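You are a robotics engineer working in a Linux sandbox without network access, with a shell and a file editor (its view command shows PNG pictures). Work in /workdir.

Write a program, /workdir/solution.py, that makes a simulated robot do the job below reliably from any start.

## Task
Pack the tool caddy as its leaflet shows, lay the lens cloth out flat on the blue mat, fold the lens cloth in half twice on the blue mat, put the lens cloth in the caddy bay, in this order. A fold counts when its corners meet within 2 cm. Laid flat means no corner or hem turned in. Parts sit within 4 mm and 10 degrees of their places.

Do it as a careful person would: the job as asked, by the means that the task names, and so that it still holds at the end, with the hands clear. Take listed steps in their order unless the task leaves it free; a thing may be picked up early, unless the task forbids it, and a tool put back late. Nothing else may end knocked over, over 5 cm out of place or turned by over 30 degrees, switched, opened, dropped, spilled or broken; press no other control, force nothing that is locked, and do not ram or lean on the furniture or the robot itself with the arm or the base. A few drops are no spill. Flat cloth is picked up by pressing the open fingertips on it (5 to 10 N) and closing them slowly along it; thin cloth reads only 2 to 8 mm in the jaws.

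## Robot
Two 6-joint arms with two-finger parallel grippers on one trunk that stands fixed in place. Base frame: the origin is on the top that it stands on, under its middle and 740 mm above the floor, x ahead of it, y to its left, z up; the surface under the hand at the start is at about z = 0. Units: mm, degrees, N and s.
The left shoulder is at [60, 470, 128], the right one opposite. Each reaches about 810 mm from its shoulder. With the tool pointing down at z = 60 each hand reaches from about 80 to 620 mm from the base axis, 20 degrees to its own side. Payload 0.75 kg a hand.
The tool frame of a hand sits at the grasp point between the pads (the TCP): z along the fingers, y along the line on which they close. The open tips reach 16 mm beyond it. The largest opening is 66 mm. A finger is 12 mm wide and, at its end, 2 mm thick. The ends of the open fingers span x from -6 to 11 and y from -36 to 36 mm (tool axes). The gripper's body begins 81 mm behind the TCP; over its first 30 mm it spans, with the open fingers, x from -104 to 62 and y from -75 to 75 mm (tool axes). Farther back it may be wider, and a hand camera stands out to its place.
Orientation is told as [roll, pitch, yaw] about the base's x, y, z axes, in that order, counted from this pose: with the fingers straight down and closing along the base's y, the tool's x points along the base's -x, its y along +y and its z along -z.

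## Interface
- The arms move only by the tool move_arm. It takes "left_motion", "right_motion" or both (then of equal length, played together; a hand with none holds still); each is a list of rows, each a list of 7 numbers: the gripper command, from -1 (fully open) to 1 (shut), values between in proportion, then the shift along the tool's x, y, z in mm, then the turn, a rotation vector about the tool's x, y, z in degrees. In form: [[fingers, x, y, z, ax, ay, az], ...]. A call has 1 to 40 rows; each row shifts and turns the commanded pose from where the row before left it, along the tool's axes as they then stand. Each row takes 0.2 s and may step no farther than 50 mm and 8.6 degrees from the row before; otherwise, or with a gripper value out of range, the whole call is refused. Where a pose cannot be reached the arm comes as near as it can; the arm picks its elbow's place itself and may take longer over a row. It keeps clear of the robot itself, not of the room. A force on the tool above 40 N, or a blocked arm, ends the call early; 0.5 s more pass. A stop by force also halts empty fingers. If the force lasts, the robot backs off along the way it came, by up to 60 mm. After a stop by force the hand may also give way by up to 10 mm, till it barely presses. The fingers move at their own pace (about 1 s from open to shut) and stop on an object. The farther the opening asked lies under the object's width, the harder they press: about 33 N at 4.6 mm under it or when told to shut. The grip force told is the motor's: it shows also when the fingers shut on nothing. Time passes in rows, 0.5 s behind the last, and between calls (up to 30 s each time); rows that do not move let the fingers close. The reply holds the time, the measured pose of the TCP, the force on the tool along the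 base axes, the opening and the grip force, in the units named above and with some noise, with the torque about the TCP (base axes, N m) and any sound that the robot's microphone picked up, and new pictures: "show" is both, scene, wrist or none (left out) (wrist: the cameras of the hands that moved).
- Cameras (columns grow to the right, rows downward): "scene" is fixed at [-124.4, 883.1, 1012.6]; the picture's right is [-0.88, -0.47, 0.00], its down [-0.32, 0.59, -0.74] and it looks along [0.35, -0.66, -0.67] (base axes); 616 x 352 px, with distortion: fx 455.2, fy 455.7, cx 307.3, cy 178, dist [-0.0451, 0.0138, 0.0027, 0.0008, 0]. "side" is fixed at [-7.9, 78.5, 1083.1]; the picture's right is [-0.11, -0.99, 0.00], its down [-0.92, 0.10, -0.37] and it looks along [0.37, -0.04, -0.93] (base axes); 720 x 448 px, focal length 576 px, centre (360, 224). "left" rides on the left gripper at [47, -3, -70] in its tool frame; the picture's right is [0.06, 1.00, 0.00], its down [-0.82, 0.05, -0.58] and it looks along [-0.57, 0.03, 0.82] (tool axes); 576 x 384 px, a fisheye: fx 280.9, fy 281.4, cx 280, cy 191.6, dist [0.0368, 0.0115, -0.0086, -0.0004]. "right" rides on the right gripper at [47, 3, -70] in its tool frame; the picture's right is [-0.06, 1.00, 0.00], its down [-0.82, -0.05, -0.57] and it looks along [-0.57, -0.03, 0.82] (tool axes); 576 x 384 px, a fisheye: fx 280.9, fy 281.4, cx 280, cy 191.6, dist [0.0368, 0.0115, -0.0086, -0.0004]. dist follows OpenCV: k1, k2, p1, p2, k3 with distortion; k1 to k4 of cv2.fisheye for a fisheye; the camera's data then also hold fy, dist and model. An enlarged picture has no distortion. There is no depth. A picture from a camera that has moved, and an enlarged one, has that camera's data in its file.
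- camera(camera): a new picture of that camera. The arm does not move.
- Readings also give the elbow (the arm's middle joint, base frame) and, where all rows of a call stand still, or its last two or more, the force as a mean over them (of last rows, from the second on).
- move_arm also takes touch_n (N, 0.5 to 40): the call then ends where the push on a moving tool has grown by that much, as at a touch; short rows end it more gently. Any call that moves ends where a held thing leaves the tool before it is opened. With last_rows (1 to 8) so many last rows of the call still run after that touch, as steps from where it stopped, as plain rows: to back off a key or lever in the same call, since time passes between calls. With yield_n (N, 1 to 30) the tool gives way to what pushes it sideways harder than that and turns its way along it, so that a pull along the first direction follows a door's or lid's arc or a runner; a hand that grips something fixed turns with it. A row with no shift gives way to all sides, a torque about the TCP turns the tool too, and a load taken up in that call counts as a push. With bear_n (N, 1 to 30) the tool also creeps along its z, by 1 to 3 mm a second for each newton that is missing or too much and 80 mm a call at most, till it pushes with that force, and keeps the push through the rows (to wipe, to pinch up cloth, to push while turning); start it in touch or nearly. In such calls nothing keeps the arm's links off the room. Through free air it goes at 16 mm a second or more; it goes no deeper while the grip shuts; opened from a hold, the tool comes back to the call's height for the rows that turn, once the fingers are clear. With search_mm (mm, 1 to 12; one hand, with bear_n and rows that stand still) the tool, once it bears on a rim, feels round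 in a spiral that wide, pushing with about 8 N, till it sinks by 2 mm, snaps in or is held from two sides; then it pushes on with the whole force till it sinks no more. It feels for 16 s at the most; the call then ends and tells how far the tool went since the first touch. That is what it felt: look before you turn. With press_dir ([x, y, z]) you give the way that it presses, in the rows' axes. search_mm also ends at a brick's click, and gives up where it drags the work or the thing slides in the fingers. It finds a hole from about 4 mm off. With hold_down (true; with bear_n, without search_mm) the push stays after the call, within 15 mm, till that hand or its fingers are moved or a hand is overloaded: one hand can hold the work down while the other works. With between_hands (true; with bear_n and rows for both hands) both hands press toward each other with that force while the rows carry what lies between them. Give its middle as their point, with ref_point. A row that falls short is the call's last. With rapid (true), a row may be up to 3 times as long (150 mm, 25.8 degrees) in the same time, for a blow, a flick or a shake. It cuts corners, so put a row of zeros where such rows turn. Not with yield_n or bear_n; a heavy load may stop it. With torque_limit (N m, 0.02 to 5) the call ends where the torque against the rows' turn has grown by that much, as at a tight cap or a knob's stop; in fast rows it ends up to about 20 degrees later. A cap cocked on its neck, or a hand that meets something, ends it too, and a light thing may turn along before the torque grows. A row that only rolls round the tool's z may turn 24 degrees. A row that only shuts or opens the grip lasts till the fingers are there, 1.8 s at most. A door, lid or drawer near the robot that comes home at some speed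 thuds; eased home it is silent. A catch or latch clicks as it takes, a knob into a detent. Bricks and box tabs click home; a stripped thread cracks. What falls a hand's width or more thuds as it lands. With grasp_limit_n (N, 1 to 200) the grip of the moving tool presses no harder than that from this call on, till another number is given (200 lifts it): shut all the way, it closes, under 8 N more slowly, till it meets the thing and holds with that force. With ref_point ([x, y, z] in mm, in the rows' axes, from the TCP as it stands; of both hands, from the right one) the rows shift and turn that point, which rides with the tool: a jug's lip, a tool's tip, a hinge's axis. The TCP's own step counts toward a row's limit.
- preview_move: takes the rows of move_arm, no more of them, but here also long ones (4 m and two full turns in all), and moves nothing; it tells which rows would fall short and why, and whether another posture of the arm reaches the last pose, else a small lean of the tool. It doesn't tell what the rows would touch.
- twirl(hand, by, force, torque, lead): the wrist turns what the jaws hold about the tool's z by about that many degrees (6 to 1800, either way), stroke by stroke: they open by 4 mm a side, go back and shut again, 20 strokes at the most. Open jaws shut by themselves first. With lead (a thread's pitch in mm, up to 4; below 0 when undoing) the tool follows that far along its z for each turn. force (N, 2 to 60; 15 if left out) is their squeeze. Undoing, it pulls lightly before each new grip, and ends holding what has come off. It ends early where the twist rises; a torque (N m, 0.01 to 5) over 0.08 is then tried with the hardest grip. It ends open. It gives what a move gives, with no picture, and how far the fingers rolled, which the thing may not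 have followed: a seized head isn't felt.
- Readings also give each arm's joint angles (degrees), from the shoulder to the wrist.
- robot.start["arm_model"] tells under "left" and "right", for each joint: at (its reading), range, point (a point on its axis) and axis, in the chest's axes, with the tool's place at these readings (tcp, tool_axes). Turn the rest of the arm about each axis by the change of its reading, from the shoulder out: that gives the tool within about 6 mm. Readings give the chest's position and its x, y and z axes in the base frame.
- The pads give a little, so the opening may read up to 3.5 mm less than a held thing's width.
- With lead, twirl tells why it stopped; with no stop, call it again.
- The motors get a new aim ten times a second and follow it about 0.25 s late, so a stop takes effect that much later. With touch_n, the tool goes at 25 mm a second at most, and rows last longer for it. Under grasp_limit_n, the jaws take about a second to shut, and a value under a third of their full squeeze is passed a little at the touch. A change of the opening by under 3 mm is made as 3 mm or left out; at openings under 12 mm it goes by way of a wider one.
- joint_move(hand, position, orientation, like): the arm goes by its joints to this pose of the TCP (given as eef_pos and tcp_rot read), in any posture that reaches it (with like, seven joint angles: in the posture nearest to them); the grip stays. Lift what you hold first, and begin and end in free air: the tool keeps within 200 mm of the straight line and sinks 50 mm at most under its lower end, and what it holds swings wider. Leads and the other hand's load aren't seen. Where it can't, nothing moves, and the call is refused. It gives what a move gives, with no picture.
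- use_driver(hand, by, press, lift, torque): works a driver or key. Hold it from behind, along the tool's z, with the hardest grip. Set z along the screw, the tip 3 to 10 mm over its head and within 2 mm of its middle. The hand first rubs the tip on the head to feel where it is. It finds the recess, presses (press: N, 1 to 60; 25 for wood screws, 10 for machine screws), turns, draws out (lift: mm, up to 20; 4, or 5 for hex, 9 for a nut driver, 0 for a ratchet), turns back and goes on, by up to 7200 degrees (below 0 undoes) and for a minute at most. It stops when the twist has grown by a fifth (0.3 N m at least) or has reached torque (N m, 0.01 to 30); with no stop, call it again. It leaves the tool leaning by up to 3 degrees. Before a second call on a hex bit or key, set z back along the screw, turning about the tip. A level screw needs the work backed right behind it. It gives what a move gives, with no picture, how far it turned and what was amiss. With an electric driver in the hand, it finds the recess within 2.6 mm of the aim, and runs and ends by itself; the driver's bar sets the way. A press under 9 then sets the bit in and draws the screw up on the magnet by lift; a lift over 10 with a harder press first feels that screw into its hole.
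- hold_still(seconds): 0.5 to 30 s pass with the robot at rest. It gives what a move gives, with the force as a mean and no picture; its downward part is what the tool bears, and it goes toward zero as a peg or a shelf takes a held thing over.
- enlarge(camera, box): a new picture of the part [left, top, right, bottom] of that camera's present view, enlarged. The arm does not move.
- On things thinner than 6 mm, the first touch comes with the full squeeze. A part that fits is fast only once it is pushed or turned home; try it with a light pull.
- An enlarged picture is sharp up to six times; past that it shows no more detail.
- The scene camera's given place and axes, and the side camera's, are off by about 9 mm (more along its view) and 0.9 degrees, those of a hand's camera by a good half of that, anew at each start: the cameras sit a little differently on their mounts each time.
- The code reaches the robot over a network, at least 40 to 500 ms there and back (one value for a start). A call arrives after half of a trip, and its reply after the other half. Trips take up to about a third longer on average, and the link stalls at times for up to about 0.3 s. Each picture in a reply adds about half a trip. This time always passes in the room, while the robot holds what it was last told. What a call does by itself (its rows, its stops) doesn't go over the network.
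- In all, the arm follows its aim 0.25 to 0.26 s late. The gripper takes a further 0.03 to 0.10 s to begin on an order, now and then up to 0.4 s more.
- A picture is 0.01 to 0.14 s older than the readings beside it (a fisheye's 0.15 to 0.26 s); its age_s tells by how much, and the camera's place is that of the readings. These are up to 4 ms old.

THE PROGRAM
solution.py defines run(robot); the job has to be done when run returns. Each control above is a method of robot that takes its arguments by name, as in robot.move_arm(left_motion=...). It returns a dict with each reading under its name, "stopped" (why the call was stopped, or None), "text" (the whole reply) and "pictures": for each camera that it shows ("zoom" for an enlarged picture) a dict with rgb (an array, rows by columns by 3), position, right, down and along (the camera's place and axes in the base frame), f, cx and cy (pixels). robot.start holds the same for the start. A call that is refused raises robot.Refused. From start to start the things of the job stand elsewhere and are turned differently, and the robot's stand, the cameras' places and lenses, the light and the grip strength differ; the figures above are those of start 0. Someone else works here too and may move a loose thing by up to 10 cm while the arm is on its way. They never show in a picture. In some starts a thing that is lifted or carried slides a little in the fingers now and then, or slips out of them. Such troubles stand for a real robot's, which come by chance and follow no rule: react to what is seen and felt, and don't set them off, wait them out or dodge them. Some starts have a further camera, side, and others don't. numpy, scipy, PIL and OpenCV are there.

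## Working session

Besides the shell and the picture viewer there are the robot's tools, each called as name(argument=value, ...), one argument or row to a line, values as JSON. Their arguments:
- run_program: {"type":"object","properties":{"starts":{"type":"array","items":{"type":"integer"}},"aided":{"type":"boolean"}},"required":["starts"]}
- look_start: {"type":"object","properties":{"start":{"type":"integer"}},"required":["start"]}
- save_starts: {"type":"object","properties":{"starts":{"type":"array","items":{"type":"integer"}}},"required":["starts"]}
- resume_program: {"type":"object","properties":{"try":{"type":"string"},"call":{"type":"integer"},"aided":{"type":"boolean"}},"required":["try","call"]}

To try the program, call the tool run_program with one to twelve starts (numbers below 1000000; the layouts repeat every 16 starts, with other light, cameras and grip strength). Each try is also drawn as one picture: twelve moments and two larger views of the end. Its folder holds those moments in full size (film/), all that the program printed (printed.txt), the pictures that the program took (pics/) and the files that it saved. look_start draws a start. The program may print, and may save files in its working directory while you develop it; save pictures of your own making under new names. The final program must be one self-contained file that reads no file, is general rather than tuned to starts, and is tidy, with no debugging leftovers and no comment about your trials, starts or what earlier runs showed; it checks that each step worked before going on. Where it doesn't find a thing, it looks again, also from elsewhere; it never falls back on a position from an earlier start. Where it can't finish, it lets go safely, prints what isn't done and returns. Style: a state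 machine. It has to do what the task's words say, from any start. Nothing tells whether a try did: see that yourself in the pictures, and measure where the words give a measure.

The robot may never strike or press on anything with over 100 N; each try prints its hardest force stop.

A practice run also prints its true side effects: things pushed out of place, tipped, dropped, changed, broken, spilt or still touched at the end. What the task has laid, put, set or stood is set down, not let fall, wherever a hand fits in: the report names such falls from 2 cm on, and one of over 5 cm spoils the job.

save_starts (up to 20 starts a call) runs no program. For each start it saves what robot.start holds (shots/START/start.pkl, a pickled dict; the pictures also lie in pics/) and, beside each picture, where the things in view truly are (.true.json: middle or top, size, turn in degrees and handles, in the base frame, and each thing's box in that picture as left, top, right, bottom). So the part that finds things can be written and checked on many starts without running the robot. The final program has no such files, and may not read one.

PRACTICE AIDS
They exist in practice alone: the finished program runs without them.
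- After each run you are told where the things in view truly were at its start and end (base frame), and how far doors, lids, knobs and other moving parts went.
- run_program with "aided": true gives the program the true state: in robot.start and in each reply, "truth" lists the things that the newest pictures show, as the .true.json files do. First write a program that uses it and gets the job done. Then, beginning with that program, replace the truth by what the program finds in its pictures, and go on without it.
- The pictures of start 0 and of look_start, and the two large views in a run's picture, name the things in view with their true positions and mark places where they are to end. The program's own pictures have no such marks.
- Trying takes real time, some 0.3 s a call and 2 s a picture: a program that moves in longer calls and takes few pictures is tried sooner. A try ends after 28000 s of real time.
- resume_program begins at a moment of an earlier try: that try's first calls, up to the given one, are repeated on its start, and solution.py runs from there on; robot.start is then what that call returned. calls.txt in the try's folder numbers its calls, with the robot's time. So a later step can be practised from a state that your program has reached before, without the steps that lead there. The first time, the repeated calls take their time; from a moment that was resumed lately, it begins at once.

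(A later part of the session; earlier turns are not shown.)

```bash
cd /workdir; cat src/c_robot.py
```

```text
# ---------------------------------------------------------------- the robot

UPPER_ARM, FOREARM, HAND_LENGTH, ELBOW_OFFSET = 305.9, 300.0, 199.7, 11.22
JOINT_LOW = np.array([-170.0, -100.0, 15.0, -80.0, 8.0, -168.0])
JOINT_HIGH = np.array([170.0, 68.0, 172.0, 80.0, 123.0, 168.0])
WIDEST, FULL_STRETCH = 66.0, 588.0
CAMERA_PLACE = np.array([47.0, 0.0, -70.0])

# A finger in tool axes, with y counted outward from its gripping face.
TIP = np.array([3.9, 0.0, 15.0])
TIP_NEAR, TIP_FAR = np.array([8.86, 1.62, 15.0]), np.array([-1.03, -0.1, 15.0])
RISE_NEAR, RISE_FAR = np.array([0.2, 0.446, -1.0]), np.array([-0.363, 0.103, -1.0])
FINGER = [
    Solid([(near[0] if a else far[0], near[1] if b else far[1], near[2])
           for near, far in ((TIP_NEAR + d * RISE_NEAR, TIP_FAR + d * RISE_FAR) for d in (0, 80))
           for a in (0, 1) for b in (0, 1)]),
    Solid(np.vstack([grid((-20, 19), (6, 27), (-35,)), grid((-26, 29), (7, 33), (-47,)),
                     grid((-30, 29), (9, 40), (-65,)), grid((-30, 20), (9, 42), (-81,))])),
]
# The rest of the hand: the fingers' rail, the block on its back, the camera and the wrist.
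HAND_BOXES = (((-25, 25), (-75, 75), (-108, -81)), ((-104, -20), (-27, 27), (-135, -81)),
              ((30, 62), (-17, 17), (-100, -64)), ((-32, 32), (-36, 36), (-215, -100)))
HAND = [block(*box, spacing=500) for box in HAND_BOXES]
HAND_POINTS = np.vstack([grid(*(np.linspace(a, b, int((b - a) / 15) + 2) for a, b in box)) for box in HAND_BOXES])


def finger_frames(opening):
    return [frame((0, sign * opening / 2, 0), np.diag([1.0, sign, 1.0])) for sign in (-1, 1)]


def hand_points(tool, opening):
    """Points all over a hand at a pose."""
    fingers = [apply(place, solid.points[::2]) for place in finger_frames(opening) for solid in FINGER]
    return apply(tool, np.vstack(fingers + [HAND_POINTS]))


def hand_solids(tool, opening):
    fingers = [solid.placed(tool @ place) for place in finger_frames(opening) for solid in FINGER]
    return fingers + [solid.placed(tool) for solid in HAND]


def hand_gap(tool, opening, large, small=()):
    """Least distance from a hand to large and to small solids."""
    near = [solid for solid in small if solid.distance(tool[None, :3, 3])[0] < 150]
    points = hand_points(tool, opening)
    gap = clearance(points, [*large, *near])
    if near:
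        gap = min(gap, clearance(np.vstack([solid.points for solid in near]), hand_solids(tool, opening)))
    return gap


def fingers_at(point, yaw, lean=0.0, roll=0.0, opening=0.0):
    """Tool pose with the fingertips' middle over a point and their lowest corner at its height.

    The fingers lean toward where the camera looks, and roll to the left of that.
    """
    ahead = about_z(yaw)[:, 0]
    rotation = turn(ahead * roll) @ hand_pose((0, 0, 0), yaw, ahead[:2] * lean)[:3, :3]
    lift = 5 * abs(rotation[2, 0]) + opening / 2 * abs(rotation[2, 1])
    return frame(point + lift * UP - rotation @ TIP, rotation)


def gaze(target, distance, yaw, ahead=0.0, aside=0.0, slant=42.0):
    """Tool pose from which the hand's camera sees a target, slant degrees off the fingers' line.

    The fingers lean by ahead toward where the camera looks, and by aside to the left of that.
    """
    rotation = hand_pose((0, 0, 0), yaw, about_z(yaw) @ (ahead, aside, 0))[:3, :3]
    sight = about_y(-slant)[:, 2]
    return frame(target - rotation @ (distance * sight + CAMERA_PLACE), rotation)


def forward(shoulder, joints, lengths=(UPPER_ARM, FOREARM)):
    """Tool pose at the six joint angles, from the waist to the wrist's twist."""
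    waist = about_z(joints[0])
    forearm = waist @ about_y(joints[1] + joints[2])
    hand = forearm @ about_z(joints[3]) @ about_y(joints[4]) @ about_z(joints[5])
    elbow = shoulder + lengths[0] * (waist @ about_y(joints[1] + ELBOW_OFFSET))[:, 2]
    return frame(elbow + lengths[1] * forearm[:, 2] + HAND_LENGTH * hand[:, 2], hand)


def backward(shoulder, pose, lengths=(UPPER_ARM, FOREARM)):
    """Joint angles for a tool pose, elbow up. Out of reach, the arm is stretched toward it."""
    wrist = pose[:3, 3] - HAND_LENGTH * pose[:3, 2] - shoulder
    reach = np.linalg.norm(wrist)
    slope = np.degrees(np.arctan2(np.hypot(wrist[0], wrist[1]), wrist[2]))
    upper, fore = (np.degrees(np.arccos(np.clip((a * a + reach ** 2 - b * b) / (2 * a * reach), -1, 1)))
                   for a, b in (lengths, lengths[::-1]))
    hand = (about_z(heading(wrist)) @ about_y(slope + fore)).T @ pose[:3, :3]
    return np.array([heading(wrist), slope - upper - ELBOW_OFFSET, upper + fore + ELBOW_OFFSET,
                     heading(hand[:, 2]), tilt_of(hand), heading((-hand[2, 0], hand[2, 1]))])


def loads(joints):
    """Rough torque of the arm's own weight on each joint, in N m."""
    upper, fore = np.radians([joints[1] + ELBOW_OFFSET, joints[1] + joints[2]])
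    roll, pitch = np.radians(joints[3:5])
    hand = np.sin(fore) * np.cos(pitch) + np.cos(fore) * np.cos(roll) * np.sin(pitch)
    elbow = 3.5 * np.sin(fore) + 0.7 * hand
    on_pitch = np.sin(fore) * np.cos(roll) * np.cos(pitch) + np.cos(fore) * np.sin(pitch)
    on_roll = -np.sin(fore) * np.sin(roll) * np.sin(pitch)
    return np.array([0, elbow + 6.3 * np.sin(upper), elbow, 0.7 * on_roll, 0.7 * on_pitch, 0])


class Calibration:
    """Kalman filter over what the readings leave out, and over the places of caddy and mat.

    An arm's errors are its joint offsets, the shift and tilt of its foot, the shift and turn of
    its camera's mount, the sag of its joints under load, and the lengths of its two links.
    """

    ARM_GUESS = np.r_[np.zeros(20), -0.45, -0.48, 0.0, 0.4, 1.0]
    ARM_SPREAD = np.r_[1.0, 0.7, 0.7, 2.5, 2.5, 3.0, 5, 5, 2, 0.3, 0.3, 5, 5, 5, 0.45, 0.45, 0.45,
                       0.001, 0.05, 0.1, 0.3, 0.3, 0.001, 1.0, 1.0]
    WOBBLE = np.array([0.4, 0.4, 0.4, 0.1, 0.1, 0.1])

    def __init__(self, start):
        size = len(self.ARM_SPREAD)
        self.part = {"right": slice(0, size), "left": slice(size, 2 * size),
                     "caddy": slice(2 * size, 2 * size + 3), "mat": slice(2 * size + 3, 2 * size + 6)}
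        self.state = np.r_[self.ARM_GUESS, self.ARM_GUESS, np.zeros(6)]
        self.covariance = np.diag(np.r_[self.ARM_SPREAD, self.ARM_SPREAD, np.ones(6)] ** 2)
        self.shoulder, self.mount = {}, {}
        for side in ("left", "right"):
            self.shoulder[side] = np.add(start["arm_model"][side]["point"][1], start["chest position"])
            data = start["pictures"][side]
            axes = Rotation.from_matrix(np.c_[data["right"], data["down"], data["along"]])
            self.mount[side] = inverse(read_pose(start, side)) @ frame(data["position"], axes.as_matrix())

    def _arm(self, side, state=None):
        errors = (self.state if state is None else state)[self.part[side]]
        foot = frame(self.shoulder[side] + errors[6:9], turn(np.r_[errors[9:11], 0]))
        return errors[:6], errors[17:23], foot, errors[23:25] + (UPPER_ARM, FOREARM)

    def tool(self, side, joints, state=None):
        """Where the tool truly is when the joints read so."""
        offsets, sag, foot, lengths = self._arm(side, state)
        return foot @ forward(0.0, joints + offsets + sag * loads(joints + offsets), lengths)

    def joints(self, side, tool):
        """What the joints must read for the tool to truly be at a pose."""
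        offsets, sag, foot, lengths = self._arm(side)
        joints = backward(0.0, inverse(foot) @ tool, lengths)
        return joints - sag * loads(joints) - offsets

    def camera_in_tool(self, side, state=None):
        errors = (self.state if state is None else state)[self.part[side]]
        return frame(self.mount[side][:3, 3] + errors[11:14], turn(errors[14:17]) @ self.mount[side][:3, :3])

    def place(self, name, state=None):
        return upright(*(self.state if state is None else state)[self.part[name]])

    def put(self, name, pose, spread=(12.0, 12.0, 3.0)):
        """Forgets where a thing was and takes it to be near a pose."""
        part = self.part[name]
        self.state[part] = pose[0, 3], pose[1, 3], yaw_of(pose)
        self.covariance[part, :] = self.covariance[:, part] = 0
        self.covariance[part, part] = np.diag(np.square(spread))

    def loosen(self, name, spread):
        """Allows for a thing having been nudged."""
        self.covariance[self.part[name], self.part[name]] += np.diag(np.square(spread))

    def refresh(self, picture):
        picture.tool = self.tool(picture.side, picture.joints)
        picture.camera = picture.tool @ self.camera_in_tool(picture.side)

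    def expect(self, picture, thing):
        """Expected pose of a thing in a picture, its covariance, and its slopes to the state.

        The thing is "caddy", "mat", "fingers", or a pose that is taken as exact.
        """
        self.refresh(picture)

        def seen(state, wobble=np.zeros(6)):
            mount = self.camera_in_tool(picture.side, state)
            if isinstance(thing, str) and thing == "fingers":
                return inverse(mount @ step(0.1 * wobble))
            target = self.place(thing, state) if isinstance(thing, str) else thing
            return inverse(self.tool(picture.side, picture.joints, state) @ step(wobble) @ mount) @ target

        now = seen(self.state)
        slopes = np.stack([step_between(now, seen(self.state + 0.01 * axis)) / 0.01
                           for axis in np.eye(len(self.state))], 1)
        noise = np.stack([step_between(now, seen(self.state, axis)) for axis in np.diag(self.WOBBLE)], 1)
        return picture.camera @ now, slopes @ self.covariance @ slopes.T + noise @ noise.T, slopes

    def learn(self, fit, spread, slopes):
        gain = self.covariance @ slopes.T @ np.linalg.inv(spread)
        self.state = self.state + gain @ fit.change
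        self.covariance = self.covariance - gain @ (spread - fit.spread) @ gain.T


def read_pose(reply, side):
    rotation = Rotation.from_euler("xyz", reply[side + "_tcp_rot"], degrees=True).as_matrix()
    return frame(reply[side + "_eef_pos"], rotation @ POINTING_DOWN)


class Friction:
    """How far each joint's command must lead it to move it, either way. Learnt on the go."""

    BASE = np.array([[-0.11, -0.68, -0.2, -0.1, -0.22, -0.1], [0.11, 0.26, 0.08, 0.1, 0.24, 0.1]])
    PER_LOAD = np.array([[0, -0.25, -0.18, 0, 0, 0], [0, -0.07, 0.0, 0, 0, 0]])

    def __init__(self):
        self.learnt = np.zeros((2, 6))

    def lead(self, joints, ways):
        """Leads for joints that turn down (-1), rest (0) or turn up (1)."""
        down, up = self.BASE + self.PER_LOAD * loads(joints) + self.learnt
        return (up + down) / 2 + ways * np.maximum(up - down, 0) / 2

    def learn(self, wanted, reached, ways):
        for row, way in enumerate((-1, 1)):
            self.learnt[row] += 0.2 * (ways == way) * np.clip(wanted - reached, -0.4, 0.4)
        self.learnt = np.clip(self.learnt, -1.2, 1.2)


class Arm:
    """One arm, moved in true poses."""

    def __init__(self, robot, calibration, side):
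        self.robot, self.calibration, self.side = robot, calibration, side
        self.shoulder = calibration.shoulder[side]
        self.friction = Friction()
        self.grip = -1.0
        self.read(robot.start)
        self.lose_aim()

    def read(self, reply):
        self.joints = backward(self.shoulder, read_pose(reply, self.side))
        self.opening = reply[self.side + "_grip_width"]
        self.squeeze = reply[self.side + "_grip_force"]
        self.force = np.array(reply.get(self.side + "_mean force") or reply[self.side + "_force"])

    @property
    def pose(self):
        return self.calibration.tool(self.side, self.joints)

    @property
    def tip(self):
        return apply(self.pose, TIP)

    @property
    def solids(self):
        return hand_solids(self.pose, self.opening)

    def reaches(self, pose):
        joints = self.calibration.joints(self.side, pose)
        return bool((joints >= JOINT_LOW).all() and (joints <= JOINT_HIGH).all())

    def stretch(self, pose):
        """Distance from the shoulder to the wrist."""
        return np.linalg.norm(pose[:3, 3] - HAND_LENGTH * pose[:3, 2] - self.shoulder)

    def at_ease(self, pose):
        return self.stretch(pose) < FULL_STRETCH and self.reaches(pose)

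    def eased(self, pose):
        """The pose, leaning outward or inward about the fingertips as far as it takes to reach it."""
        tip = apply(pose, TIP)
        axis = np.cross(unit((tip - self.shoulder) * (1, 1, 0)), UP)
        leaning = (frame(tip, turn(axis * angle) @ pose[:3, :3]) @ frame(-TIP)
                   for angle in sorted(span(44, 2), key=abs))
        return next(filter(self.at_ease, leaning), pose)

    def twist(self, pose):
        return self.calibration.joints(self.side, pose)[5]

    def set_opening(self, width):
        self.grip = float(np.clip(1 - 2 * width / WIDEST, -1, 1))

    def lose_aim(self):
        """After a stop, the arm's command is only known to be near where the arm is."""
        self.aim, self.lost = self.joints.copy(), True

    def reset_aim(self):
        """Gives the arm a known command again."""
        aim = self.joints + self.friction.lead(self.joints, 0)
        pose = forward(self.shoulder, aim)
        angles = Rotation.from_matrix(pose[:3, :3] @ POINTING_DOWN).as_euler("xyz", degrees=True)
        try:
            reply = self.robot.joint_move(hand=self.side, position=pose[:3, 3].tolist(), orientation=angles.tolist())
        except self.robot.Refused:
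            return
        self.read(reply)
        self.aim, self.lost = aim, bool(reply["stopped"])

    def _polar(self, pose):
        """Bearing, radius, height, lean and twist of a pose, as seen from the shoulder."""
        offset = pose[:3, 3] - self.shoulder
        hand = about_z(-heading(offset)) @ pose[:3, :3]
        axis = np.cross(-UP, hand[:, 2])
        lean = unit(axis) * np.degrees(np.arctan2(np.linalg.norm(axis), -hand[2, 2]))
        twist = yaw_of(POINTING_DOWN @ turn(-lean) @ hand)
        twist += 360 * round((self.twist(pose) - twist) / 360)
        return np.r_[heading(offset), np.hypot(*offset[:2]), offset[2], lean, twist]

    def line(self, start, end, pace, swing=False, count=None):
        """Poses from start to end, pace apart: straight, or swinging round the shoulder."""
        a, b = self._polar(start), self._polar(end)
        length = max(np.linalg.norm(end[:3, 3] - start[:3, 3]), swing * abs(b[0] - a[0]) * 5)
        turning = np.linalg.norm(b[3:] - a[3:]) + abs(b[0] - a[0]) * swing
        poses = []
        for share in np.linspace(0, 1, (count or int(max(length / pace, turning / 7)) + 1) + 1)[1:]:
            c = a + share * (b - a)
            position = self.shoulder + about_z(c[0]) @ (c[1], 0, c[2])
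            if not swing:
                position = start[:3, 3] + share * (end[:3, 3] - start[:3, 3])
            bearing = about_z(heading(position - self.shoulder))
            poses.append(frame(position, bearing @ turn(c[3:6]) @ POINTING_DOWN @ about_z(c[6])))
        return poses

    def routes(self, start, end, pace):
        """Ways of swinging from start to end: the direct one, then others that keep nearer the shoulder."""
        offsets = [(pose[:3, 3] - self.shoulder) * (1, 1, 0) for pose in (start, end)]
        for pull in (0, 70, 140, 220):
            most = max(250.0, max(map(np.linalg.norm, offsets)) - pull)
            inner = [self.eased(moved(pose, unit(offset) * min(0.0, most - np.linalg.norm(offset)))) if pull else pose
                     for pose, offset in zip((start, end), offsets)]
            corners = [start, *inner, end]
            yield [pose for a, b in zip(corners, corners[1:]) if not np.allclose(a, b)
                   for pose in self.line(a, b, pace, swing=True)] or [end]

    def through(self, poses, pace, swing=False):
        corners = [self.pose] + list(poses)
        return [pose for a, b in zip(corners, corners[1:]) for pose in self.line(a, b, pace, swing)]

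    @property
    def stiffness(self):
        """Force in N with which the tool presses for each mm that it is sent into the table."""
        return min(5.0, 3.5e5 / np.sum((self.pose[:2, 3] - self.shoulder[:2]) ** 2))

    def aims(self, poses, relax=True):
        """Joint commands that lead the arm along the poses; relaxed, it ends without any lead."""
        anchor, ways, aims = self.joints.copy(), np.zeros(6), []
        for pose in poses:
            joints = np.clip(self.calibration.joints(self.side, pose), JOINT_LOW - 2, JOINT_HIGH + 2)
            turning = np.abs(joints - anchor) > 0.04
            ways = np.where(turning, np.sign(joints - anchor), ways)
            anchor = np.where(turning, joints, anchor)
            aims.append(joints + self.friction.lead(joints, ways))
        self.wanted = joints, ways
        return aims + [aims[-1]] * 2 + [joints + self.friction.lead(joints, 0 if relax else ways)]

    def row(self, start, end):
        return step_between(forward(self.shoulder, start), forward(self.shoulder, end))

    def picture(self, reply):
        tool = self.pose
        return Picture(reply["pictures"][self.side], self.side, self.joints, self.opening, tool,
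                       tool @ self.calibration.camera_in_tool(self.side))


class Body:
    """Both arms, and the calls that move them."""

    def __init__(self, robot):
        self.robot = robot
        self.calibration = Calibration(robot.start)
        self.left, self.right = (Arm(robot, self.calibration, side) for side in ("left", "right"))
        self.reply = robot.start

    def play(self, aims, look=False, grips=None, **options):
        """Plays joint commands, a list for each arm, together. Tells whether they ran through."""
        count = max(map(len, aims.values()))
        rows = {arm: [] for arm in aims}
        last = {arm: arm.aim for arm in aims}
        for index in range(count):
            goal = {arm: path[min(index, len(path) - 1)] for arm, path in aims.items()}
            sizes = [np.linalg.norm(arm.row(last[arm], goal[arm]).reshape(2, 3), axis=1) for arm in aims]
            pieces = int(np.max(np.array(sizes) / (45.0, 8.0))) + 1
            for arm in aims:
                if grips and arm in grips:
                    arm.grip = float(grips[arm][min(index, len(grips[arm]) - 1)])
                path = np.linspace(last[arm], goal[arm], pieces + 1)
                rows[arm] += [[arm.grip] + arm.row(a, b).round(5).tolist() for a, b in zip(path, path[1:])]
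            last = goal
        total = len(next(iter(rows.values())))
        for first in range(0, total, 40):
            call = {arm.side + "_motion": rows[arm][first:first + 40] for arm in aims}
            if look and first + 40 >= total:
                call["show"] = "wrist"
            self.take(self.robot.move_arm(**call, **options))
            if self.reply["stopped"] or "out of reach" in self.reply["text"]:
                for arm in aims:
                    arm.lose_aim()
                return False
        for arm in aims:
            arm.aim = last[arm]
        return True

    def take(self, reply):
        self.reply = reply
        self.left.read(reply)
        self.right.read(reply)

    def follow(self, paths, look=False, free=True, **options):
        """Leads each arm along its poses. In free air, the outcome teaches it its friction."""
        for arm in paths:
            if free and arm.lost:
                arm.reset_aim()
        done = self.play({arm: arm.aims(poses, free) for arm, poses in paths.items()}, look, **options)
        for arm in paths:
            if done and free and not arm.lost:
                arm.friction.learn(arm.wanted[0], arm.joints, arm.wanted[1])
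        return done

    def move(self, arm, *poses, pace=25.0, swing=False, **options):
        return self.follow({arm: arm.through(poses, pace, swing)}, **options)

    def settle(self, arm, pose, across=0.5, along=1.0, angle=0.4, tries=6):
        """Corrects the tool's pose in small moves until it is as close as asked."""
        for _ in range(tries + 1):
            shift = pose[:3, 3] - arm.pose[:3, 3]
            twist = np.linalg.norm(step_between(arm.pose, pose)[3:])
            if np.hypot(*shift[:2]) < across and abs(shift[2]) < along and twist < angle:
                return True
            if not self.move(arm, pose, pace=8):
                break
        return False

    def wait(self, arm, rows=1, **options):
        return self.play({arm: [arm.aim] * rows}, **options)

    def grip(self, arms, width, rows=3, **options):
        """Moves the fingers evenly to a width, and gives them the time to get there."""
        starts = {arm: arm.grip for arm in arms}
        for arm in arms:
            arm.set_opening(width)
        grips = {arm: np.linspace(starts[arm], arm.grip, rows + 1)[1:] for arm in arms}
        return self.play({arm: [arm.aim] * (rows + 2) for arm in arms}, grips=grips, **options)

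    def look(self, arm):
        """A picture from the arm's camera, with the arm at rest."""
        while arm.side not in self.reply.get("pictures", ()) or self.reply is self.robot.start:
            self.wait(arm, look=True)
        picture = arm.picture(self.reply)
        self.reply = {**self.reply, "pictures": {name: data for name, data in self.reply["pictures"].items()
                                                 if name != arm.side}}
        return picture
```

```bash
cd /workdir; cat src/d_fixtures.py src/f_workplace.py
```

```text
# ---------------------------------------------------------------- caddy, mat and fingers

# The caddy's axes: x from its middle toward the bay, y to the left, z up from the top it stands on.
FOAM_TOP, POCKET_FLOOR, RIM_TOP = 24.2, 12.6, 27.0
CADDY_HALF = np.array([178.0, 106.0])
BAY_MIDDLE, BAY_HALF, BAY_FLOOR = np.array([90.0, 0.0]), np.array([82.0, 100.0]), 7.0
MAT_HALF, MAT_TOP = 155.0, 2.0


@dataclass
class Pocket:
    middle: tuple
    size: tuple             # one number if round
    colour: str = ""

    def __post_init__(self):
        if len(self.size) == 1:
            angles = np.radians(np.arange(0, 360, 9))
            normals = np.c_[np.cos(angles), np.sin(angles)]
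            outline = normals * (self.size[0] - 0.2) / 2
        else:
            outline, normals = rectangle((np.array(self.size) - 0.2) / 2, 3.5)
        self.outline = np.c_[outline + self.middle, np.full(len(outline), FOAM_TOP)]
        self.normals = np.c_[normals, np.zeros(len(normals))]

    def holds(self, points, margin):
        offset = np.abs(points[:, :2] - self.middle)
        if len(self.size) == 1:
            return np.hypot(*offset.T) < self.size[0] / 2 - margin
        return (offset < np.array(self.size) / 2 - margin).all(1)

    def edges(self, eye, blur):
        """The rim, and the foot of the far wall, where the two are farther apart than blur."""
        sight = eye - self.outline
        wall = -(sight * self.normals).sum(1) / sight[:, 2] * (FOAM_TOP - POCKET_FLOOR)
        foot = self.outline - (FOAM_TOP - POCKET_FLOOR) * UP
        exit_points = foot + (eye - foot) * (FOAM_TOP - POCKET_FLOOR) / (eye[2] - POCKET_FLOOR)
        rim_seen = (wall <= 0) | (wall > blur)
        foot_seen = (wall > blur) & self.holds(exit_points, blur / 2)
        tangents = np.cross(UP, self.normals)
        return (np.vstack([self.outline[rim_seen], foot[foot_seen]]),
                np.vstack([tangents[rim_seen], tangents[foot_seen]]))


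def rectangle(half, spacing):
    """Points along a rectangle's sides, and the outward normals there."""
    points, normals = [], []
    for axis, sign in itertools.product((0, 1), (-1, 1)):
        reach = half[1 - axis] - 0.6 * spacing
        for along in np.linspace(-reach, reach, int(2 * reach / spacing) + 1):
            points.append(np.roll((sign * half[axis], along), axis))
            normals.append(np.roll((sign, 0.0), axis))
    return np.array(points), np.array(normals)


def level(points, height):
    return np.c_[np.asarray(points, float)[:, :2], np.full(len(points), float(height))]


POCKETS = {
    "black spool": Pocket((-29.3, -77.4), (34,)),
    "red spool": Pocket((-29.3, -29.25), (34,), "red"),
    "tip cleaner": Pocket((-29.3, 20.85), (40,)),
    "solder spool": Pocket((-29.3, 74.95), (42,), "blue"),
    "multimeter": Pocket((-97.6, 52.05), (52, 86), "yellow"),
    "left battery": Pocket((-97.6, -10.15), (28, 19), "orange"),
    "right battery": Pocket((-97.6, -41.3), (28, 19), "orange"),
    "flux bottle": Pocket((-97.6, -79.3), (30,)),
    "solder pump": Pocket((-152.85, 22.9), (23, 142.2), "green"),
    "tip pack": Pocket((-152.85, -77.35), (26, 30), "purple"),
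}


def caddy_edges(eye, filled=()):
    """Edges of the empty pockets, and where the foam meets the caddy's walls."""
    blur = max(0.013 * eye[2], 1.2)
    parts = [pocket.edges(eye, blur) for name, pocket in POCKETS.items() if name not in filled]
    points, normals = rectangle((88.1, 102.4), 6.0)
    points = level(points + (-85.75, 0), FOAM_TOP)
    facing = ((eye - points)[:, :2] * normals).sum(1) < 0
    clear_of_corners = (points[:, 0] > -165) | (np.abs(points[:, 1]) < 93)
    seen = facing & clear_of_corners & (normals[:, 0] < 0.5)
    parts.append((points[seen], np.cross(UP, level(normals[seen], 0))))
    return tuple(np.vstack(arrays) for arrays in zip(*parts))


def caddy_marks(picture, blur):
    """Marks for the caddy's orange rim and bay, its grey foam and its coloured pockets."""
    maps = {name: picture.colours[name] for name in HUES}
    orange = blurred(maps["orange"], blur)
    rim, normals = rectangle(CADDY_HALF - 2, 14.0)
    divider = grid((4,), span(90, 15))
    marks = [(level(np.vstack([rim, divider]), RIM_TOP - 1), orange, 3.0),
             (level(grid(span(60, 30), span(80, 40)) + BAY_MIDDLE, BAY_FLOOR), orange, 1.0),
             (level(rim + 14 * normals, 5), orange, -1.0),
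             (level(grid((-5, -62, -133), span(90, 20)), FOAM_TOP), blurred(sum(maps.values()), blur), -1.5)]
    for pocket in POCKETS.values():
        if pocket.colour:
            inner = pocket.middle + 0.6 * (pocket.outline[::4, :2] - pocket.middle)
            marks.append((level(inner, FOAM_TOP - 4), blurred(maps[pocket.colour], blur), 0.5))
    return marks


def mat_edges(eye):
    points, normals = rectangle((MAT_HALF, MAT_HALF), 8.0)
    return level(points, MAT_TOP - 0.3), np.cross(UP, level(normals, 0))


def mat_marks(picture, blur):
    blue = blurred(picture.colours["blue"], blur)
    points, normals = rectangle((MAT_HALF, MAT_HALF), 14.0)
    return [(level(points - 5 * normals, MAT_TOP), blue, 1.0), (level(points + 5 * normals, MAT_TOP), blue, -1.0)]


def finger_outline(opening):
    """Points on the fingers' outlines as the hand's camera sees them, tangents and normals."""
    tip = TIP_NEAR * (1, 0, 1) - TIP_FAR * (1, 0, 1)
    lines = ((TIP_NEAR, RISE_NEAR, np.linspace(2, 24, 23), (1, 0.5, 0.6)),
             (TIP_FAR, RISE_FAR, np.linspace(2, 34, 25), (0, -1, 0)),
             (TIP_FAR, tip / 10, np.linspace(2, 8, 7), (0, -1, 0)))
    rows = [((corner + d * way + (0, opening / 2, 0)) * flip, unit(way) * flip, unit(normal) * flip)
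            for corner, way, distances, normal in lines for d in distances
            for flip in np.array([(1, -1, 1), (1, 1, 1)])]
    return np.swapaxes(rows, 0, 1)


def top_view(picture, image, low, high, cell, height=0.0):
    """An image laid on the level at a height, indexed by x and y, and where it could be seen."""
    xs, ys = (np.arange(low[axis], high[axis], cell) for axis in (0, 1))
    points = level(grid(xs, ys), height)
    values = sample(image, picture.project(points))
    return values.reshape((len(xs), len(ys)) + image.shape[2:]), picture.shows(points).reshape(len(xs), len(ys))


def find_flat(picture, marks, yaws, low=(-150, -900), high=(950, 900), cell=6.0, count=1, allowed=None):
    """Likeliest upright poses of a marked thing in a region, the best first."""
    size = int(max(np.linalg.norm(points[:, :2], axis=1).max() for points, _, _ in marks) / cell) + 1
    views = []
    for points, image, _ in marks:
        view, seen = top_view(picture, image, np.subtract(low, size * cell), np.add(high, size * cell), cell,
                              points[:, 2].mean())
        views.append(np.where(seen, view, 0.4).astype(np.float32))
    scores = []
    for yaw in yaws:
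        total = 0
        for (points, _, weight), view in zip(marks, views):
            kernel = np.zeros((2 * size + 1, 2 * size + 1), np.float32)
            cells = np.round((points @ about_z(yaw).T)[:, :2] / cell).astype(int) + size
            np.add.at(kernel, tuple(cells.T), weight / len(points))
            total = total + cv2.matchTemplate(view, kernel, cv2.TM_CCORR)
        scores.append(total)
    places = low + cell * grid(*map(np.arange, total.shape))
    best, turns = np.max(scores, 0).ravel(), np.argmax(scores, 0).ravel()
    if allowed:
        best[~allowed(level(places, marks[0][0][:, 2].mean()))] = -np.inf
    poses = []
    for _ in range(count):
        index = best.argmax()
        poses.append(upright(*places[index], yaws[turns[index]]))
        best[np.linalg.norm(places - places[index], axis=1) < 0.8 * size * cell] = -np.inf
    return poses


class Locator:
    """Finds the caddy, the mat and the fingers in pictures, and calibrates the arms by them."""

    def __init__(self, calibration):
        self.calibration = calibration

    def _track(self, picture, name, edges, marks, masked, least):
        expected, spread, slopes = self.calibration.expect(picture, name)
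        vagueness = np.sqrt(np.trace(spread[:3, :3]))
        start = expected
        if vagueness > 3:
            start, _ = search(picture, expected, spread, marks(picture, 4.0), rounds=3)
            start, _ = search(picture, start, spread / 16, marks(picture, 1.5), rounds=3)
        fit = fit_edges(picture, edges, expected, spread, start, (8, 6, 4, 3, 2, 2), masked)
        surprise = fit.change @ np.linalg.solve(spread, fit.change)
        if fit.matches < least or fit.share < 0.65 or surprise > 60:
            return None
        self.calibration.learn(fit, spread, slopes)
        picture.tool, picture.camera = (self.calibration.place(name) @ inverse(fit.pose) @ pose
                                        for pose in (picture.tool, picture.camera))
        return fit

    def caddy(self, picture, filled=(), solids=(), least=50):
        """Fits the caddy. On success the picture's poses become exact with regard to it."""
        def masked(points):
            return ~picture.shows(points) | hidden_by(solids, picture.camera[:3, 3], points, 2.0)

        return self._track(picture, "caddy", lambda eye: caddy_edges(eye, filled), caddy_marks, masked, least)

    def mat(self, picture, hidden=None):
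        caddy = self.calibration.place("caddy")
        body = Solid(apply(caddy, grid(*zip(-CADDY_HALF, CADDY_HALF), (0, RIM_TOP))), spacing=500)

        def masked(points):
            return (~picture.shows(points) | body.hides(picture.camera[:3, 3], points, 3)
                    | (hidden(points) if hidden else False))

        return self._track(picture, "mat", mat_edges, mat_marks, masked, 25)

    def find_caddy(self, picture, filled=()):
        self.calibration.refresh(picture)
        self.calibration.put("caddy", *find_flat(picture, caddy_marks(picture, 3.0), np.arange(-180, 180, 7.5)))
        return self.caddy(picture, filled)

    def find_mat(self, picture):
        self.calibration.refresh(picture)
        marks = mat_marks(picture, 3.0)
        marks.append((level(grid(span(120, 30), span(120, 30)), MAT_TOP), marks[0][1], 1.0))
        self.calibration.put("mat", *find_flat(picture, marks, np.arange(-45, 45, 5.0)))
        return self.mat(picture)

    def fingers(self, picture):
        """Fits the fingers' outline, seen against the mat, to place the camera on its mount."""
        expected, spread, slopes = self.calibration.expect(picture, "fingers")
        points, tangents, normals = finger_outline(picture.opening)
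        blue = picture.colours["blue"] * ramp(picture.value, 45, 70)
        start = expected
        for blur, gap, share in ((6, 2.5, 1), (2, 1.0, 1 / 25)):
            image = blurred(blue, blur)
            start, _ = search(picture, start, spread * share,
                              [(points + gap * normals, image, 1.0), (points - gap * normals, image, -1.0)])
        fit = fit_edges(picture, lambda eye: (points, tangents), expected, spread, start)
        if fit.share < 0.7:
            return None
        self.calibration.learn(fit, spread, slopes)
        return fit


# ---------------------------------------------------------------- getting ready

# The leaflet's stand and the wall, in the axes of the caddy, which stands in front of them.
WALL = block((382, 500), (-900, 1200), (0, 900), 500)
LEAFLET = Solid(np.vstack([grid((196, 390), (-192, 235), (0,)), grid((348, 390), (-192, 235), (258,))]), 500)
ARM_FOOT = [Solid(np.vstack([ring(radius, 0, 16), ring(radius, height, 16)]), 500)
            for radius, height in ((106, 12), (72, 230))]
CADDY = block(*zip(-CADDY_HALF, CADDY_HALF), (0, RIM_TOP), 500)


class Workplace(Body):
    """The robot at its table: it finds caddy and mat there, and calibrates its arms by them."""

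    TRAVEL = 130.0          # the tool passes over everything on the table at this height
    CADDY_VIEWS = ((260, 100, -10, 10), (260, -20, -10, -10), (260, 60, 5, -15), (220, 140, -25, 0),
                   (220, -60, -20, 0), (200, 10, -25, 15))
    MAT_VIEWS = ((380, -40, -20, 0), (330, -100, -15, 10), (330, 20, -15, -10), (300, -60, 0, -15),
                 (300, -140, -25, 0))

    def __init__(self, robot):
        super().__init__(robot)
        self.locator = Locator(self.calibration)
        self.backdrop, self.right_edge = [], None

    @property
    def caddy(self):
        return self.calibration.place("caddy")

    @property
    def mat(self):
        return self.calibration.place("mat")

    @property
    def furniture(self):
        """The backdrop and the feet of the arms."""
        return self.backdrop + [solid.placed(frame(arm.shoulder * (1, 1, 0)))
                                for arm in (self.left, self.right) for solid in ARM_FOOT]

    def travel(self, arm, pose, look=False, pace=40.0, height=TRAVEL):
        """Swings the hand to a pose, over the things on the table."""
        ends = [raised(end, max(0.0, height - end[2, 3])) for end in (arm.pose, pose)]
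        swing = max(arm.routes(*ends, pace),
                    key=lambda route: min(25, *(clearance(apply(tool, HAND_POINTS), self.backdrop) for tool in route)))
        path = arm.line(arm.pose, ends[0], pace / 2) + swing
        return self.follow({arm: path + arm.line(ends[1], pose, pace / 2)}, look)

    def park(self, arm):
        self.travel(arm, hand_pose(arm.shoulder * (1, 0.92, 0) + (240, 0, 210), 0))

    def view(self, arm, pose):
        self.travel(arm, pose, look=True, height=min(self.TRAVEL, max(pose[2, 3], arm.pose[2, 3])))
        return self.look(arm)

    def views(self, arm, poses):
        """Pictures from those of the poses that the arm reaches."""
        return (self.view(arm, pose) for pose in poses if arm.reaches(pose))

    def calibrate_right(self):
        arm = self.right
        sweep = [gaze((330, y, 20), 400, yaw, -15) for y, yaw in ((-140, 50), (-20, 70), (-330, 15), (-140, 100))]
        if not any(self.locator.find_caddy(picture) for picture in self.views(arm, sweep)):
            raise Failed("the caddy was not found")
        pockets = apply(self.caddy, (-85, 0, 20))
        fits = [self.locator.caddy(picture)
                for picture in self.views(arm, [gaze(pockets, *view) for view in self.CADDY_VIEWS])]
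        sweep = [gaze((370, y, 0), 420, yaw, -5) for y, yaw in ((140, 70), (200, 90), (40, 50))]
        if not any(self.locator.find_mat(picture) for picture in self.views(arm, sweep)):
            raise Failed("the mat was not found")
        for picture in self.views(arm, [gaze(self.mat[:3, 3], 330, 50, -10)]):
            self.locator.mat(picture)
        if sum(map(bool, fits)) < 3 or not self.find_fingers(arm):
            raise Failed("the right arm could not be calibrated")

    def calibrate_left(self):
        poses = [gaze(self.mat[:3, 3], *view) for view in self.MAT_VIEWS]
        fits = [self.locator.mat(picture) for picture in self.views(self.left, poses)]
        if sum(map(bool, fits)) < 3 or not self.find_fingers(self.left):
            raise Failed("the left arm could not be calibrated")

    def find_fingers(self, arm):
        """Looks at the fingers against the mat."""
        bearing = heading(self.mat[:3, 3] - arm.shoulder)
        spot = self.mat[:3, 3] - about_z(bearing) @ (60, 0, 0)
        poses = [gaze(spot, 200, bearing, ahead, slant=34) for ahead in range(0, 31, 5)]
        pose = next(filter(arm.reaches, poses), poses[-1])
        fits = []
        for width in (24, WIDEST):
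            arm.set_opening(width)
            self.travel(arm, pose, height=pose[2, 3])
            self.wait(arm, 4, look=True)
            fits.append(self.locator.fingers(self.look(arm)))
        return any(fits)

    def get_ready(self):
        self.park(self.left)
        self.calibrate_right()
        self.backdrop = [solid.placed(self.caddy) for solid in (LEAFLET, WALL)]
        self.right_edge = self.caddy[1, 3] - 470
        self.park(self.right)
        self.calibrate_left()
        self.park(self.left)
```

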